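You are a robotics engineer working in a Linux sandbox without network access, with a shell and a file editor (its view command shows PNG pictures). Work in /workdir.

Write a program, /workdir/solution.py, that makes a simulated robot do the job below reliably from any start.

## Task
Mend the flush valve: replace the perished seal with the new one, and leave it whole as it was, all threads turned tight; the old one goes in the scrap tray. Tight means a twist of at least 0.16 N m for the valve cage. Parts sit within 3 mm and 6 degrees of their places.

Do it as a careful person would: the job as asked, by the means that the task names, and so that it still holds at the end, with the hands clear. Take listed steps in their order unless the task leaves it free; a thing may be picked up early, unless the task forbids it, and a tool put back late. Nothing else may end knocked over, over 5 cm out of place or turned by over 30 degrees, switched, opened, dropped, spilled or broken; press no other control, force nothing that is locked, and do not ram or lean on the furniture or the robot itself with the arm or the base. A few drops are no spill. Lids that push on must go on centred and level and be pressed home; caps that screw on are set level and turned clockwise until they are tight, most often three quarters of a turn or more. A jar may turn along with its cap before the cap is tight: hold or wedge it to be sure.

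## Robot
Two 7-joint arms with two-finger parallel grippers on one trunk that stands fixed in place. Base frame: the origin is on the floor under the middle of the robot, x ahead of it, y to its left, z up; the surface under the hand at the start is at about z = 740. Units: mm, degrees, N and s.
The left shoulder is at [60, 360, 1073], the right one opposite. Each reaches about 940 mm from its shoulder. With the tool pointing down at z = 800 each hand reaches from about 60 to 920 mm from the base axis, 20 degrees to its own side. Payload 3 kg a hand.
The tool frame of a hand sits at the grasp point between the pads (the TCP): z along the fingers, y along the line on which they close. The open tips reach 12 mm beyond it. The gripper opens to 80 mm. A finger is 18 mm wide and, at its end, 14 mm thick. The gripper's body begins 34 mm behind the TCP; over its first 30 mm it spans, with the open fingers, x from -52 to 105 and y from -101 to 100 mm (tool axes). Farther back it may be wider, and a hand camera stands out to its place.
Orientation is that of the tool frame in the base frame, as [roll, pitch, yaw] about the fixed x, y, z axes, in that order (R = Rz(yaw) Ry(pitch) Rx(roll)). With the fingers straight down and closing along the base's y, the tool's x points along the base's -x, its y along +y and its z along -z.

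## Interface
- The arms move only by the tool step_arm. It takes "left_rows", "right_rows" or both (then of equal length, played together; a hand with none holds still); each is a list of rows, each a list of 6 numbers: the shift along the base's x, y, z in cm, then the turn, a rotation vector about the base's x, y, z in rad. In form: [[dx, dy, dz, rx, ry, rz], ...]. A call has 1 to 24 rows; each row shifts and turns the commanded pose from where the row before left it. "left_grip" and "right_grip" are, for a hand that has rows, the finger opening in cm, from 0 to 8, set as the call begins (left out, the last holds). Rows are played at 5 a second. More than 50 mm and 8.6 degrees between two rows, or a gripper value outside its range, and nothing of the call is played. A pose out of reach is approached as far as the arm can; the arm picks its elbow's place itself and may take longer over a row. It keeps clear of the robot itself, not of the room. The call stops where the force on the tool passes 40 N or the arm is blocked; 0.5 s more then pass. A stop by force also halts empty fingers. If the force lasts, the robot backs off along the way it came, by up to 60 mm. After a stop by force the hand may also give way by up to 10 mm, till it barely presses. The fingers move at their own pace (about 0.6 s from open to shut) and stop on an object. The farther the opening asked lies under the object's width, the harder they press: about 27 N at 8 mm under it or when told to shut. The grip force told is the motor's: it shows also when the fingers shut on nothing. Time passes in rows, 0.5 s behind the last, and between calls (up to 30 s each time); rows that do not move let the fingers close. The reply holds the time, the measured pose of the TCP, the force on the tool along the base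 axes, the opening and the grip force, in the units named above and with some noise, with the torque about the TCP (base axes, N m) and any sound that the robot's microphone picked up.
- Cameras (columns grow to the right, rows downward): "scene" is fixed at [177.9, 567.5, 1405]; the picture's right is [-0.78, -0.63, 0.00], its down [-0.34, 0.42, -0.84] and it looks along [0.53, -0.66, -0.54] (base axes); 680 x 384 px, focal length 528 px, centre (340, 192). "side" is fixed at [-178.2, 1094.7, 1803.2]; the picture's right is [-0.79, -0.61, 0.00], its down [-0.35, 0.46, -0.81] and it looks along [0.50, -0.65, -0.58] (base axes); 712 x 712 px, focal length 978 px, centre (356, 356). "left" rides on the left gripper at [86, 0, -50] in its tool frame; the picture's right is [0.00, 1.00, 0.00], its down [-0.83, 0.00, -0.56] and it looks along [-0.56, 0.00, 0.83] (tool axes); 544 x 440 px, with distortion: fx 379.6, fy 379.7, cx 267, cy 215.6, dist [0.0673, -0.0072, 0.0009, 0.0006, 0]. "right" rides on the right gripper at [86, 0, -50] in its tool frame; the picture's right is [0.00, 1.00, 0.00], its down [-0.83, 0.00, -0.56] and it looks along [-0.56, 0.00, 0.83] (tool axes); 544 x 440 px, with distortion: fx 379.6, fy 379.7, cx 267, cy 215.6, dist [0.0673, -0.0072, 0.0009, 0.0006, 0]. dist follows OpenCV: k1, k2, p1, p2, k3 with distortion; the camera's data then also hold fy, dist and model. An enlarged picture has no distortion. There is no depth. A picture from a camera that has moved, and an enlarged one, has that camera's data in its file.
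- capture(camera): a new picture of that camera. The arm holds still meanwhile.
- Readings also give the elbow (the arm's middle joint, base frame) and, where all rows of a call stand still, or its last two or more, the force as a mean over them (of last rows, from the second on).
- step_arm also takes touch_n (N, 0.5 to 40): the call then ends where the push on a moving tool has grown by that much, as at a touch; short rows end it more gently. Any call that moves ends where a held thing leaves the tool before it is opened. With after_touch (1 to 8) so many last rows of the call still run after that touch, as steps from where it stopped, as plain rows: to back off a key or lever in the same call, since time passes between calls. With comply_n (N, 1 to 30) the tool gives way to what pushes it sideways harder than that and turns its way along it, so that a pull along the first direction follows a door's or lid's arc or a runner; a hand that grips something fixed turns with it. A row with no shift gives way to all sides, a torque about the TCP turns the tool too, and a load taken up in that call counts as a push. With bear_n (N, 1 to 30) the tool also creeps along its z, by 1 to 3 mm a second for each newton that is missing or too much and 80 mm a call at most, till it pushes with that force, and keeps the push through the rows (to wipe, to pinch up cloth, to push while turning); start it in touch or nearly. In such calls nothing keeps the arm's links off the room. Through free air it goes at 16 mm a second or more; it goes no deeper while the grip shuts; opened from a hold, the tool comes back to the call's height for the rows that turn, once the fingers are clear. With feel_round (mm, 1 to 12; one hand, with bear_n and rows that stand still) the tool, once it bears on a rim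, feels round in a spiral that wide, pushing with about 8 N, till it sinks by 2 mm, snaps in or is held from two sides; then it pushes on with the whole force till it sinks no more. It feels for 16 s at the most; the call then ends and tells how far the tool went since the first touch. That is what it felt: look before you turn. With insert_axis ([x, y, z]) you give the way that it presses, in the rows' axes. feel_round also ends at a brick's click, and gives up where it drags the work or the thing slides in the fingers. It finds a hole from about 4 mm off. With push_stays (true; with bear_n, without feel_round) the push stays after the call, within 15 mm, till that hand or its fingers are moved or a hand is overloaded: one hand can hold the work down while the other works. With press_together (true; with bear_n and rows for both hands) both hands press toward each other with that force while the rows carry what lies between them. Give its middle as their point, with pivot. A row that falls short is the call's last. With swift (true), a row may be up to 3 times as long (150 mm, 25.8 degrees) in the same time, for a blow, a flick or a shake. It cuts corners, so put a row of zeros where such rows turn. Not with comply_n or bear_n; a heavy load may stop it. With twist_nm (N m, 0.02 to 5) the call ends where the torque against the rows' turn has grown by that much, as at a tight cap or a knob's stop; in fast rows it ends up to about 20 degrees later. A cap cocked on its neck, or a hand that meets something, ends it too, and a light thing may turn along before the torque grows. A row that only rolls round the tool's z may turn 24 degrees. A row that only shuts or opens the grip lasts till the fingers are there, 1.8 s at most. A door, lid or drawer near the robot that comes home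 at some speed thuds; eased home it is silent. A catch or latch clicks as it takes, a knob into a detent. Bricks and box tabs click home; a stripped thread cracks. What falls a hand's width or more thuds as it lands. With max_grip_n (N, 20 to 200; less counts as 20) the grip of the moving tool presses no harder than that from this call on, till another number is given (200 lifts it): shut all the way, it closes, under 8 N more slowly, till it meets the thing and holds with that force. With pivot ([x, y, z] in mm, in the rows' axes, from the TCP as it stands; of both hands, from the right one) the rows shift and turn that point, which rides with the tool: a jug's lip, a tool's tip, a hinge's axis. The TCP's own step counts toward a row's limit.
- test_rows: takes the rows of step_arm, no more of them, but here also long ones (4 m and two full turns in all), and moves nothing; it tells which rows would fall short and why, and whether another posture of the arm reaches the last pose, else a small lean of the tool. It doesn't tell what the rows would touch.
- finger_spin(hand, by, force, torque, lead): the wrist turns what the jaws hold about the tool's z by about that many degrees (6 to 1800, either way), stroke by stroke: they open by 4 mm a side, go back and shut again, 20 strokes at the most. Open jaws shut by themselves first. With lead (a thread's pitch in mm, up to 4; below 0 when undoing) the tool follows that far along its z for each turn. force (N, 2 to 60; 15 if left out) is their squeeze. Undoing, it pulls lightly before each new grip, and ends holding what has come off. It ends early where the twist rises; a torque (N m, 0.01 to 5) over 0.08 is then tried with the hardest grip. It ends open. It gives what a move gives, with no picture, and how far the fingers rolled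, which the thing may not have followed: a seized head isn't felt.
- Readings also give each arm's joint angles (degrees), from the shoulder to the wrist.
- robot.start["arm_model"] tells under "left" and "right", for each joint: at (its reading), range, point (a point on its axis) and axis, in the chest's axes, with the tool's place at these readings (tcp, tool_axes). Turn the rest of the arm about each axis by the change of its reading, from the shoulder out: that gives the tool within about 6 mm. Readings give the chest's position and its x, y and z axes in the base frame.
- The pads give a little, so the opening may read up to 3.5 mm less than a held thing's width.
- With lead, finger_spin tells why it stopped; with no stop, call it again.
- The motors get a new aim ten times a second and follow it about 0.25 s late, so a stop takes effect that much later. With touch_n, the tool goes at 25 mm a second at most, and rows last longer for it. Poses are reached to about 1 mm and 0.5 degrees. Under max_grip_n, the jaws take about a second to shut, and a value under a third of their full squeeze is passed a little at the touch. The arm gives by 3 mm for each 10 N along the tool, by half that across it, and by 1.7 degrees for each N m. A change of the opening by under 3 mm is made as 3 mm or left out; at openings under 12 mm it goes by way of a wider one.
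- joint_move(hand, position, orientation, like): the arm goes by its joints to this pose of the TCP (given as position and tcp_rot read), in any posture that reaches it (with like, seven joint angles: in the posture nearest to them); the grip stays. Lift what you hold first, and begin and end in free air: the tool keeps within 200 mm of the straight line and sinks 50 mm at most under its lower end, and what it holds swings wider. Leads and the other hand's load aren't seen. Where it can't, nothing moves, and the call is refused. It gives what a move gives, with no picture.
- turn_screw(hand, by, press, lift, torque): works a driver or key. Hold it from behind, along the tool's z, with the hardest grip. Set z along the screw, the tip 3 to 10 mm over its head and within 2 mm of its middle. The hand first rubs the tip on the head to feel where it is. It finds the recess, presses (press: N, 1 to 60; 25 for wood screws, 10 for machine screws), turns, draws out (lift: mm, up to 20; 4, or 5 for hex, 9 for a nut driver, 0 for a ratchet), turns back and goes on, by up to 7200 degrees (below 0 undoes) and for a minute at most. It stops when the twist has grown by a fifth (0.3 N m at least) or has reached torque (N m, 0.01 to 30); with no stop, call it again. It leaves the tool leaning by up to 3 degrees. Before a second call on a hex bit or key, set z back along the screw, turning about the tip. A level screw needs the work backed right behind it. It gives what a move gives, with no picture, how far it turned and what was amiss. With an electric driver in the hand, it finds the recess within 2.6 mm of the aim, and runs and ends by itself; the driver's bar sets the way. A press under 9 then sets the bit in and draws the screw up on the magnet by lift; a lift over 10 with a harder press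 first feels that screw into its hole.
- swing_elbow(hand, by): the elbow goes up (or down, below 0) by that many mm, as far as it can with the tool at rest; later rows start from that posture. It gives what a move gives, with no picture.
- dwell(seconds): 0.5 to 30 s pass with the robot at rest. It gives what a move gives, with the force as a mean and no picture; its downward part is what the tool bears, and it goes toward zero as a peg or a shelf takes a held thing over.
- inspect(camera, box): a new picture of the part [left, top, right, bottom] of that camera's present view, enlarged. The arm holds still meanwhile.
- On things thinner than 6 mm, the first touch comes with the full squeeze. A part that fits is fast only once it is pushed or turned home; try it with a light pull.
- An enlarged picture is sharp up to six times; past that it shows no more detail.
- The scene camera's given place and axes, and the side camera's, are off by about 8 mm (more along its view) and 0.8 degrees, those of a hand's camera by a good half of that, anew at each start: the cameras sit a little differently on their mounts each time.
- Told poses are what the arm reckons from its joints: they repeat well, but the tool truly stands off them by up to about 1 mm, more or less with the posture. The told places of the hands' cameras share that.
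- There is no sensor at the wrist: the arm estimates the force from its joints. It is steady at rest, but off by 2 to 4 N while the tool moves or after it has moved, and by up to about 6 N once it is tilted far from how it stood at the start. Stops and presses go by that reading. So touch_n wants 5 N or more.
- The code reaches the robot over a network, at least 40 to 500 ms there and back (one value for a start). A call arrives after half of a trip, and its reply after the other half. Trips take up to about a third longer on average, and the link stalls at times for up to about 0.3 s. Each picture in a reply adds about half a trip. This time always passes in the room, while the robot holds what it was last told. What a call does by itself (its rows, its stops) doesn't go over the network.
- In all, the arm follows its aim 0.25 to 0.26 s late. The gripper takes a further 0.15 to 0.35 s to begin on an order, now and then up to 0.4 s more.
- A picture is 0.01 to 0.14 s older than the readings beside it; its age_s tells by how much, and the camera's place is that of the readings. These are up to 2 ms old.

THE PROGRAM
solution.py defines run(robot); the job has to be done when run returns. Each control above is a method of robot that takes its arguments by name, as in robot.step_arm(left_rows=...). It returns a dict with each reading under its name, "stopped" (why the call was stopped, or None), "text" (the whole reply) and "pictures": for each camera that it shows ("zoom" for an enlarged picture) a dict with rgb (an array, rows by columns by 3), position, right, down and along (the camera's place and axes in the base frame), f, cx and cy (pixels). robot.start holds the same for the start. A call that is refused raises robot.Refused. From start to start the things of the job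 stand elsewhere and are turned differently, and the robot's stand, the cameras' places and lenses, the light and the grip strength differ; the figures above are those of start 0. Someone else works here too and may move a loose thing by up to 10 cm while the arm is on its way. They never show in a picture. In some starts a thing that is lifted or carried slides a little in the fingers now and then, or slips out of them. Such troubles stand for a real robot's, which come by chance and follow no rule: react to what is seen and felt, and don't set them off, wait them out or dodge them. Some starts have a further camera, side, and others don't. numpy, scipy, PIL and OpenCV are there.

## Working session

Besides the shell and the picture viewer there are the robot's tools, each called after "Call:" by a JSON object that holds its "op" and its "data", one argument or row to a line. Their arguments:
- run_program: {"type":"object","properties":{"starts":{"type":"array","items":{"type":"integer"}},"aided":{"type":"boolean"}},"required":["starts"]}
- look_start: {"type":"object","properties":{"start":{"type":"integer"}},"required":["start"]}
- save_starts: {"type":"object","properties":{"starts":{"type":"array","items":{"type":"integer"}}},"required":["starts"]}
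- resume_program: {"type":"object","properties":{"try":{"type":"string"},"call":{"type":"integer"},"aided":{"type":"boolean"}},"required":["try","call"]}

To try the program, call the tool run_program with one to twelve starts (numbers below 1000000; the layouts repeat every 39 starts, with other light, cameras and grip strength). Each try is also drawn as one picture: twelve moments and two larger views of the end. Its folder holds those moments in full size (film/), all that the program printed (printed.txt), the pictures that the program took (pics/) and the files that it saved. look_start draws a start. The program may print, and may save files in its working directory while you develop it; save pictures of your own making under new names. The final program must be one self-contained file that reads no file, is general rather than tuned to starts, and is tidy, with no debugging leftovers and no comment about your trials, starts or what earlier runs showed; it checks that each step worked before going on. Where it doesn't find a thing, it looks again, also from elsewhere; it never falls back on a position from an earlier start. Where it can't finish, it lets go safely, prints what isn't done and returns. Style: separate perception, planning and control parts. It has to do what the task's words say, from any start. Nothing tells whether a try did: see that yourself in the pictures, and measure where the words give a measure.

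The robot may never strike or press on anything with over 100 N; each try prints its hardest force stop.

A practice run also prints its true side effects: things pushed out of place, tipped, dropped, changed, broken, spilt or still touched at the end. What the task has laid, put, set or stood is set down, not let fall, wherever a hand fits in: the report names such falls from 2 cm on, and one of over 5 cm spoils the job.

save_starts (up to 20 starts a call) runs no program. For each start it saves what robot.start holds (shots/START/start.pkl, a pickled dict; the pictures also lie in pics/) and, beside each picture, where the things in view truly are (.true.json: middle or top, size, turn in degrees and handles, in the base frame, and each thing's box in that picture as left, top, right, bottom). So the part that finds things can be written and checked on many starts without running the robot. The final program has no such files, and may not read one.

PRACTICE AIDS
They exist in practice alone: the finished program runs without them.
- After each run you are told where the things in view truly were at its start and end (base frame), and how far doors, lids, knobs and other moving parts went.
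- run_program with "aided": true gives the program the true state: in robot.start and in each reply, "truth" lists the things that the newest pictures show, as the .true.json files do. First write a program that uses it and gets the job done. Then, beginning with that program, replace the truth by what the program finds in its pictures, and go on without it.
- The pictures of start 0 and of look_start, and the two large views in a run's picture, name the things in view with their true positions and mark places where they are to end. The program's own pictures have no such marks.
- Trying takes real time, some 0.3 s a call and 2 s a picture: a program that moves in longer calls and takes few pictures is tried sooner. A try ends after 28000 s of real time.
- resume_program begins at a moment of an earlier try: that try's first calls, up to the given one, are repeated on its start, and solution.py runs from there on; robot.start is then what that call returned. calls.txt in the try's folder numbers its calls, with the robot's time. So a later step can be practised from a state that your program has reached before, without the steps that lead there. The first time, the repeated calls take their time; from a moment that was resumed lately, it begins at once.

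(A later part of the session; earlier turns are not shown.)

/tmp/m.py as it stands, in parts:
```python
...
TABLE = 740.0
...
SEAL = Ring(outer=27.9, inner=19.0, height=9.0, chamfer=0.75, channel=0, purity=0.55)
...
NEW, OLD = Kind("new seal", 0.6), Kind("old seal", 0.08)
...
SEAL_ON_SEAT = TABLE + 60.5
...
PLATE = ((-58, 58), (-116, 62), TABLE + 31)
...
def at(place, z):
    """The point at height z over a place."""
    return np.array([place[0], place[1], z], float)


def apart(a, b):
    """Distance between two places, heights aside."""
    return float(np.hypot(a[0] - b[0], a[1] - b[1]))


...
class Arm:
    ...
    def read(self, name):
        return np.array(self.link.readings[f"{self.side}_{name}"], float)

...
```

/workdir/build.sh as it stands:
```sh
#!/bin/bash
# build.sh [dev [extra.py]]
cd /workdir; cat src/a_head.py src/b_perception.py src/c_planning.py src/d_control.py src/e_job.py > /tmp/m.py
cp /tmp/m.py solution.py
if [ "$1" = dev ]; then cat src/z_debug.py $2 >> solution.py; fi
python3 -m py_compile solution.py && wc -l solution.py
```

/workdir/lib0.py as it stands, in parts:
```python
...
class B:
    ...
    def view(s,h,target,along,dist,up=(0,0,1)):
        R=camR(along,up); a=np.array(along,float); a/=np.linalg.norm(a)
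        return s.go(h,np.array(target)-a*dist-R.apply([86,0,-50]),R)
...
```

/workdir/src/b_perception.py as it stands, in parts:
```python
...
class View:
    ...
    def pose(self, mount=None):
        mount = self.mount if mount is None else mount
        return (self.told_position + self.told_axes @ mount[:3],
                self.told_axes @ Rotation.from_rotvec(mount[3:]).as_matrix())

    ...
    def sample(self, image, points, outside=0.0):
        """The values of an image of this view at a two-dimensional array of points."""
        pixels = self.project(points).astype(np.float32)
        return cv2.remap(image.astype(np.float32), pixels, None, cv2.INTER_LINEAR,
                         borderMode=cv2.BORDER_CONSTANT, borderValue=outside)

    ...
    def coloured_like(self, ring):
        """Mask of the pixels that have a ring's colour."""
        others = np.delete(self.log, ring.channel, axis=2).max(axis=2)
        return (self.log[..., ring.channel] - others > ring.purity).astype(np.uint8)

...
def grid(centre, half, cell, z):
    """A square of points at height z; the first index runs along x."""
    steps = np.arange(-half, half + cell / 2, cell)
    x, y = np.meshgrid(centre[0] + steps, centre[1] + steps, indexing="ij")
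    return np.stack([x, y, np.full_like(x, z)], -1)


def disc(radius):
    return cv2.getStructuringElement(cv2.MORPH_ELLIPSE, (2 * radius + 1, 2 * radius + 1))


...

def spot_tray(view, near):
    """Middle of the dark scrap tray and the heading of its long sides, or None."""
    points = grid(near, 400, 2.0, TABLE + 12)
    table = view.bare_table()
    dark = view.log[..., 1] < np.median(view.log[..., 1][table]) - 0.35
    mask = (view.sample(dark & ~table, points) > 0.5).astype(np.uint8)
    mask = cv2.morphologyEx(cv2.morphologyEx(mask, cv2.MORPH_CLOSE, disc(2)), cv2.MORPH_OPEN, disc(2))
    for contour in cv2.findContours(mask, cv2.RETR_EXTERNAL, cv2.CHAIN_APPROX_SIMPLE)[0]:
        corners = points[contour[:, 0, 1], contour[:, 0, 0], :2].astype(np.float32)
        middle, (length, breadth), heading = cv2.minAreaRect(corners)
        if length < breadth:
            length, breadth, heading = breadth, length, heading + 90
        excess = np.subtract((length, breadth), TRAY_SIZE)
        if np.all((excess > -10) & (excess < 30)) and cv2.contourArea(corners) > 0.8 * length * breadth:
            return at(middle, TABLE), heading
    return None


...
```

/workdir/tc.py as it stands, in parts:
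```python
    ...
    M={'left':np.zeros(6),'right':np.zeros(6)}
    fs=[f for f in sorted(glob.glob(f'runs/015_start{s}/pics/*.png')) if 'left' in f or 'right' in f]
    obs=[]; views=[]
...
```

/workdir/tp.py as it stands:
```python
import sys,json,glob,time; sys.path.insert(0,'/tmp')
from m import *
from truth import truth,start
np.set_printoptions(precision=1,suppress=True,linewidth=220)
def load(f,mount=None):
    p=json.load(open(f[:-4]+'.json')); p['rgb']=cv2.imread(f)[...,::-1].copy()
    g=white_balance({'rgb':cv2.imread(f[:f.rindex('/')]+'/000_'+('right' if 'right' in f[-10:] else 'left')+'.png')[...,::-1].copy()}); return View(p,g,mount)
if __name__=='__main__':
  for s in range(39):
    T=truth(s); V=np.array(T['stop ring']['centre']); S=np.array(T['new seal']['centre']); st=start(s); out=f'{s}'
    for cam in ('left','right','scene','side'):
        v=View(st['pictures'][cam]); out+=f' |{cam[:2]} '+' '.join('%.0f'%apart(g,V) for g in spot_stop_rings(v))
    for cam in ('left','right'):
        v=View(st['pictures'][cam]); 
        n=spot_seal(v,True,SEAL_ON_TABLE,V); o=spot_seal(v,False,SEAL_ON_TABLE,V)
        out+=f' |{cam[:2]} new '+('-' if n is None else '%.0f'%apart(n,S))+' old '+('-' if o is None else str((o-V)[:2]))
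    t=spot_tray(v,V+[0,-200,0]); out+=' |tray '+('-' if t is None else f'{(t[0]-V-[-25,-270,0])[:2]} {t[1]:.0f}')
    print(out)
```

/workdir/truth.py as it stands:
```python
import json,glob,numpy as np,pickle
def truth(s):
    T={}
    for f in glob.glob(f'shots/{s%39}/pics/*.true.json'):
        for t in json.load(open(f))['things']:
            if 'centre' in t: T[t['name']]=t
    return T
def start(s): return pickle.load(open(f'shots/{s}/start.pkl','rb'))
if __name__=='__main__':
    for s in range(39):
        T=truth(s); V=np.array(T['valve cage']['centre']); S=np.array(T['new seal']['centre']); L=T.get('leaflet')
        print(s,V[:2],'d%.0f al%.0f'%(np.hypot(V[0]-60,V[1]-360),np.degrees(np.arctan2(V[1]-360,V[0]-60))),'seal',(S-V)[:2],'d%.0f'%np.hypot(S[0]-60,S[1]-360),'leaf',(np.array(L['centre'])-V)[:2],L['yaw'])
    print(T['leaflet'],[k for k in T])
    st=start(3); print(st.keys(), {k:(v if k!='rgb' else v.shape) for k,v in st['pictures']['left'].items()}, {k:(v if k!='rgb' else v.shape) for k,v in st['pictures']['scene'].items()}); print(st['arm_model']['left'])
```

View /tmp/a.png

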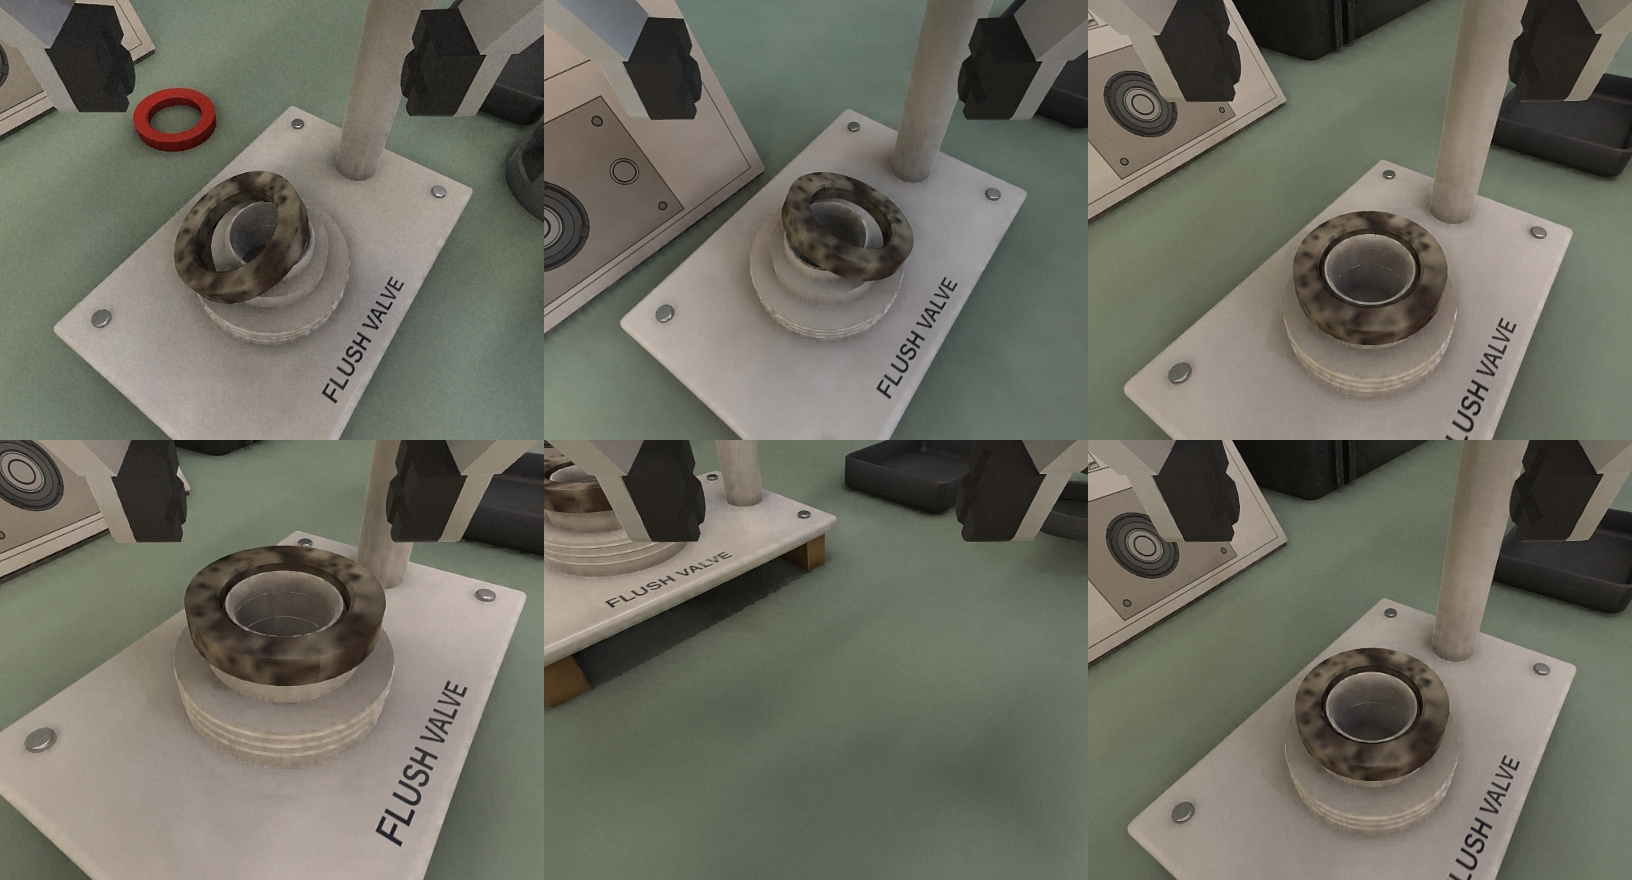

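```bash
cd /workdir && python3 - <<'E'
import re
p='src/b_perception.py'; s=open(p).read()
new='''def spot_on_valve(view, kind, valve):
    """Middle of a seal that lies anyhow on the pale valve, or None; its apparent size tells how far off it is."""
    mask = view.coloured_like(SEAL)
    if kind is OLD:
        red, green, blue = cv2.split(cv2.GaussianBlur(view.log, (0, 0), 1.5))
        pale = np.median(view.sample(green, grid(valve, 50, 4.0, PLATE[2])))
        brown = (green < pale - 0.4) & (red > green + 0.06) & (red > blue + 0.14)
        mask = (brown & (cv2.dilate(mask, disc(4)) == 0)).astype(np.uint8)
    mask = cv2.morphologyEx(cv2.morphologyEx(mask, cv2.MORPH_OPEN, disc(3)), cv2.MORPH_CLOSE, disc(8))
    eye, axes = view.pose()
    for contour in cv2.findContours(mask, cv2.RETR_EXTERNAL, cv2.CHAIN_APPROX_SIMPLE)[0]:
        rays = view.rays(cv2.convexHull(contour)) @ axes.T
        rays /= np.linalg.norm(rays, axis=1, keepdims=True)
        spans = np.linalg.norm(rays[:, None] - rays, axis=2)
        moments = cv2.moments(cv2.convexHull(contour))
        if moments["m00"] < 0.25 * (view.focal * spans.max()) ** 2 or moments["m00"] < 500:
            continue
        way = axes @ view.rays([[moments["m10"] / moments["m00"], moments["m01"] / moments["m00"]]])[0]
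        middle = eye + way / np.linalg.norm(way) * 2 * SEAL.outer / spans.max()
        if apart(middle, valve) < 110 and PLATE[2] - 5 < middle[2] < SEAL_ON_SEAT + 15:
            return middle
    return None


def spot_tray('''
s=s.replace('def spot_tray(',new,1); open(p,'w').write(s)
E
./build.sh; cat > seatpics.py <<'E'
# list pictures taken near the seat, with the seals' true places
import re,glob,sys
from tp import *
def pics(run):
    L=open(f'{run}/log.txt').read().split('\n'); st={}; caps=[]
    for l in L:
        for m in re.finditer(r'(perseal|newseal|valcage|storing)\[([-\d,]+)\]y(-?\d+)t(\d+)',l): st[m[1]]=np.r_[[float(x) for x in m[2].split(',')],float(m[4])]
        m=re.match(r'\[(\d+)\].* capt (\w) n0 p=\[([-\d.,]+)\]',l)
        if m: caps.append((m[2],np.array([float(x) for x in m[3].split(',')]),dict(st)))
    fs=[f for f in sorted(glob.glob(run+'/pics/*.png')) if '/000_' not in f]
    return [(f,)+c for f,c in zip(fs,caps)]
if __name__=='__main__':
  for run in sorted(sum((glob.glob(f'runs/{r}*') for r in sys.argv[1:]),[])):
    P=pics(run)
    if not P: continue
    V=at(next(c[3]['storing'] for c in P if 'storing' in c[3]),TABLE); out=[]
    for f,h,p,st in P:
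        if h=='l' and apart(p,V)<15 and 865<p[2]<900 and apart(st['storing'],V)>50:
            v=load(f); o=''
            for k,n in ((OLD,'perseal'),(NEW,'newseal')):
                r=spot_on_valve(v,k,V); on=apart(st[n],V)<70
                if on or r is not None: o+=f"{n[0]}{'t%d'%st[n][3] if on else 'FALSE'}"+('MISS' if r is None else str((r-st[n][:3]).round().astype(int)).replace('  ',' '))
            out.append(f[f.rindex('/')+1:][:3]+':'+(o or '-'))
    print(run[5:],' '.join(out))
E
python3 seatpics.py 018 020 021
```

```text
1390 solution.py
018_start39 
018_start46 
018_start51 
018_start52 
018_start57 
018_start60 
018_start62 
018_start68 
020_start107 113:pt0[-6 8 4] 132:pt30[-11 15 -3] 150:-
020_start111 111:pt0[-7 -1 -4] 130:pt0[-7 -1 -4] 149:- 177:nt0[-6 -2 -2]
020_start62 112:pt0[-1 6 -5] 133:pt0[ 0 5 -7] 155:pt0[-1 6 -6]
020_start85 111:pt0[-4 2 -7] 129:pt0[-5 3 -5] 147:- 172:nt0[-6 4 0]
020_start90 
020_start91 112:pt0[-5 1 -4] 131:- 157:nt0[-6 3 1]
020_start96 112:pt0[ 5 5 -9]
020_start99 113:pt0[ 1 4 -1] 131:- 161:nt0[0 5 4]
021_start107 113:pt0[-6 8 4]
021_start111 115:pt0[-6 -1 -4]
021_start118 
021_start119 
021_start123 112:pt0[-4 2 -8] 164:pt26[-4 4 -7]
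021_start125 
021_start62 111:pt0[-1 6 -5] 159:pt26[-2 5 -7]
021_start85 113:pt0[-5 3 -6]
021_start96 111:pt0[ 4 5 -8]
```

```bash
cd /workdir && python3 - <<'E'
s=open('seatpics.py').read()
s=s.replace("""        m=re.match(r'\\[(\\d+)""","""        m=re.match(r'   -> calibrate: \\[([^]]*)\\]\\[([^]]*)\\]',l)
        if m and caps: st['mount'+caps[-1][0]]=np.r_[np.fromstring(m[1],sep=' '),np.radians(np.fromstring(m[2],sep=' '))]
        m=re.match(r'\\[(\\d+)""")
s=s.replace("v=load(f);","v=load(f,st['mountl']);").replace("    print(run[5:]","    if out: print(run[5:]")
open('seatpics.py','w').write(s)
E
python3 seatpics.py 020 021
```

```text
020_start107 113:pt0[ 0 0 -7] 132:pt30[ -4  6 -14] 150:-
020_start111 111:pt0[-1 0 -6] 130:pt0[-1 1 -4] 149:- 177:nt0[-1 1 -1]
020_start62 112:pt0[ 0 1 -4] 133:pt0[ 0 -1 -7] 155:pt0[ 0 0 -6]
020_start85 111:pt0[ 1 0 -9] 129:pt0[ 1 1 -8] 147:- 172:nt0[-2 2 -2]
020_start91 112:pt0[ 0 -1 -6] 131:- 157:nt0[-1 1 0]
020_start96 112:pt0[ 1 0 -4]
020_start99 113:pt0[ 1 1 -4] 131:- 161:nt0[-1 2 0]
021_start107 113:pt0[ 0 0 -7]
021_start111 115:pt0[-1 1 -5]
021_start123 112:pt0[ 1 0 -4] 164:pt26[ 0 3 -3]
021_start62 111:pt0[ 0 -1 -6] 159:pt26[-2 -1 -6]
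021_start85 113:pt0[ 1 0 -8]
021_start96 111:pt0[ 0 0 -5]
```

```bash
cd /workdir && cat > /tmp/v.py <<'E'
import sys; sys.path.insert(0,'/workdir')
from seatpics import *
ims=[]
for run,n in (('020_start107',132),('020_start85',111),('021_start62',159),('020_start96',112),('020_start111',149),('021_start123',164)):
    f,h,p,st=[c for c in pics('runs/'+run) if f'/{n}_' in c[0]][0]; v=load(f,st['mountl']); V=at(p,TABLE)
    red, green, blue = cv2.split(cv2.GaussianBlur(v.log, (0, 0), 1.5))
    pale = np.median(v.sample(green, grid(V, 50, 4.0, PLATE[2])))
    brown = ((green < pale - 0.4) & (red > green + 0.06) & (red > blue + 0.14)).astype(np.uint8)
    m=cv2.morphologyEx(cv2.morphologyEx(brown, cv2.MORPH_OPEN, disc(3)), cv2.MORPH_CLOSE, disc(8))
    im=cv2.imread(f); cv2.drawContours(im,cv2.findContours(brown,cv2.RETR_LIST,cv2.CHAIN_APPROX_NONE)[0],-1,(255,128,0),1); cv2.drawContours(im,cv2.findContours(m,cv2.RETR_EXTERNAL,cv2.CHAIN_APPROX_NONE)[0],-1,(0,0,255),1)
    ims.append(im[::-1,::-1])
cv2.imwrite('/tmp/a.png',np.vstack([np.hstack(ims[:3]),np.hstack(ims[3:6])]))
E
python3 /tmp/v.py
```

```text
(no output)
```

View /tmp/a.png

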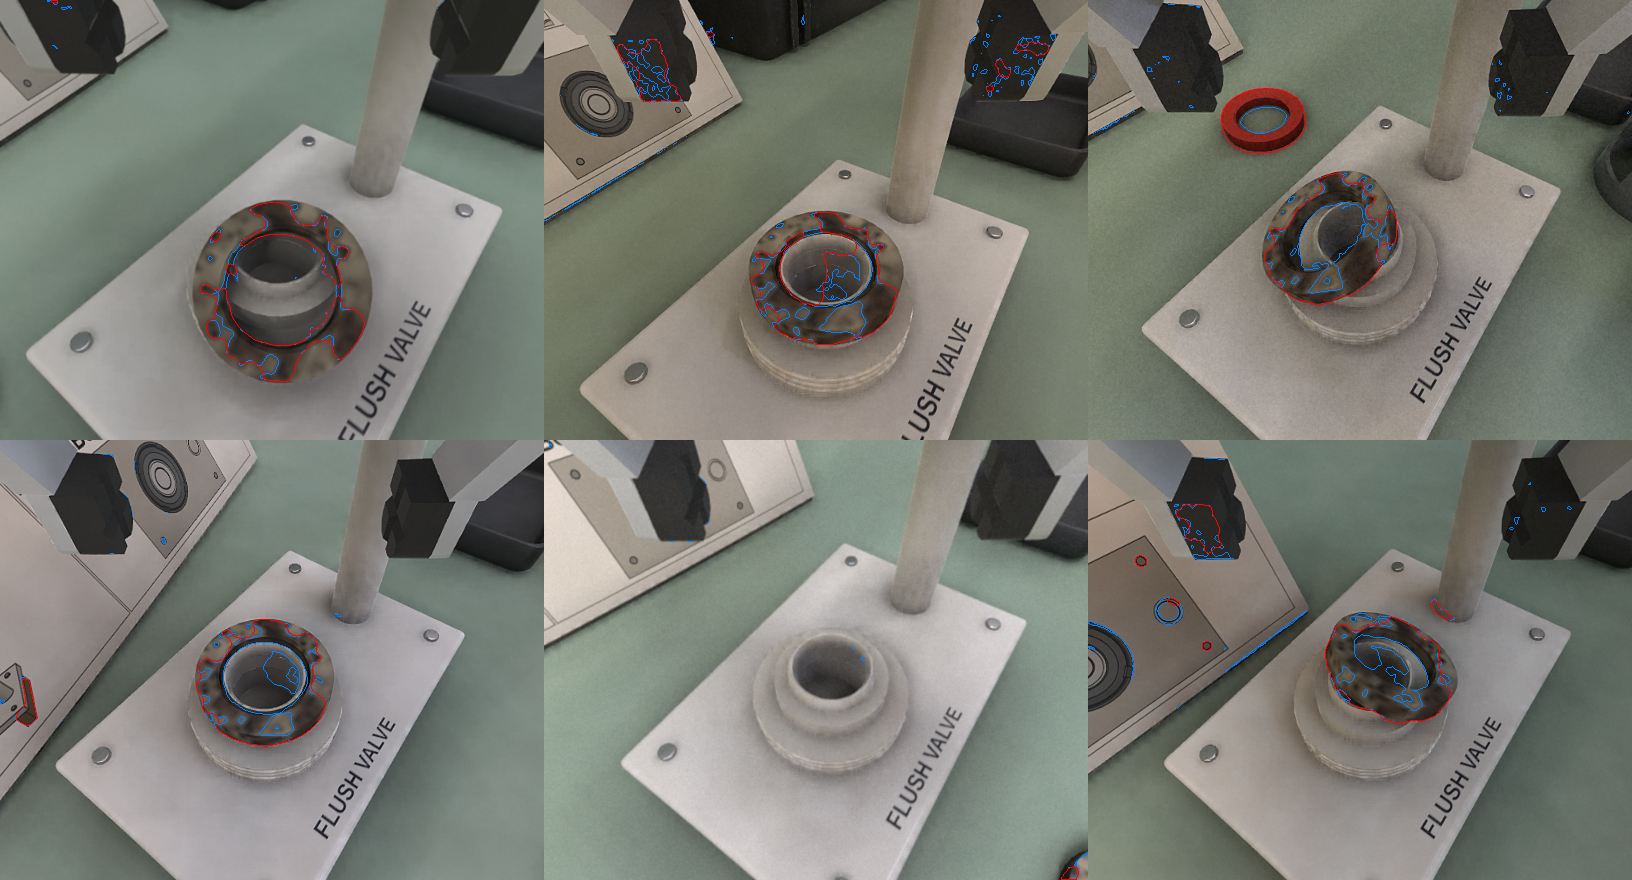

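```bash
cd /workdir && python3 - <<'E'
p='src/b_perception.py'; s=open(p).read()
old=s[s.index("        red, green, blue = cv2.split(cv2.GaussianBlur(view.log, (0, 0), 1.5))\n        pale"):s.index("        mask = (brown &")]
s=s.replace(old,'''        colour = cv2.GaussianBlur(view.log, (0, 0), 1.2)
        plate = np.median(view.sample(colour, grid(valve, 50, 4.0, PLATE[2])), axis=(0, 1))
        red, green, blue = cv2.split(colour - plate)
        brown = (3 * (red - blue) - green > 0.5) & (red > green - 0.05) & (red > blue + 0.03)
''')
open(p,'w').write(s)
p='/tmp/v.py'; s=open(p).read()
old=s[s.index("    red, green"):s.index("    m=cv2.morph")]
s=s.replace(old,'''    colour = cv2.GaussianBlur(v.log, (0, 0), 1.2)
    plate = np.median(v.sample(colour, grid(V, 50, 4.0, PLATE[2])), axis=(0, 1))
    red, green, blue = cv2.split(colour - plate)
    brown = ((3 * (red - blue) - green > 0.5) & (red > green - 0.05) & (red > blue + 0.03)).astype(np.uint8)
''')
open(p,'w').write(s)
E
./build.sh; python3 /tmp/v.py; python3 seatpics.py 020 021
```

```text
1391 solution.py
020_start107 113:pt0[-1 1 -3] 132:pt30[-1 1 -1] 150:-
020_start111 111:pt0[-1 2 -1] 130:pt0[-1 2 -1] 149:- 177:nt0[-1 1 -1]
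020_start62 112:pt0[-1 1 0] 133:pt0[-1 1 -1] 155:pt0[-1 1 -1]
020_start85 111:pt0[-1 2 -3] 129:pt0[-1 3 -2] 147:- 172:nt0[-2 2 -2]
020_start91 112:pt0[-1 2 0] 131:- 157:nt0[-1 1 0]
020_start96 112:pt0[ 0 2 -1]
020_start99 113:pt0[ 0 3 -1] 131:- 161:nt0[-1 2 0]
021_start107 113:pt0[-1 1 -2]
021_start111 115:pt0[-1 2 -1]
021_start123 112:pt0[-2 6 5] 164:pt26[1 5 0]
021_start62 111:pt0[-1 1 -1] 159:pt26[-3 1 -1]
021_start85 113:pt0[-1 3 -2]
021_start96 111:pt0[-1 2 -1]
```

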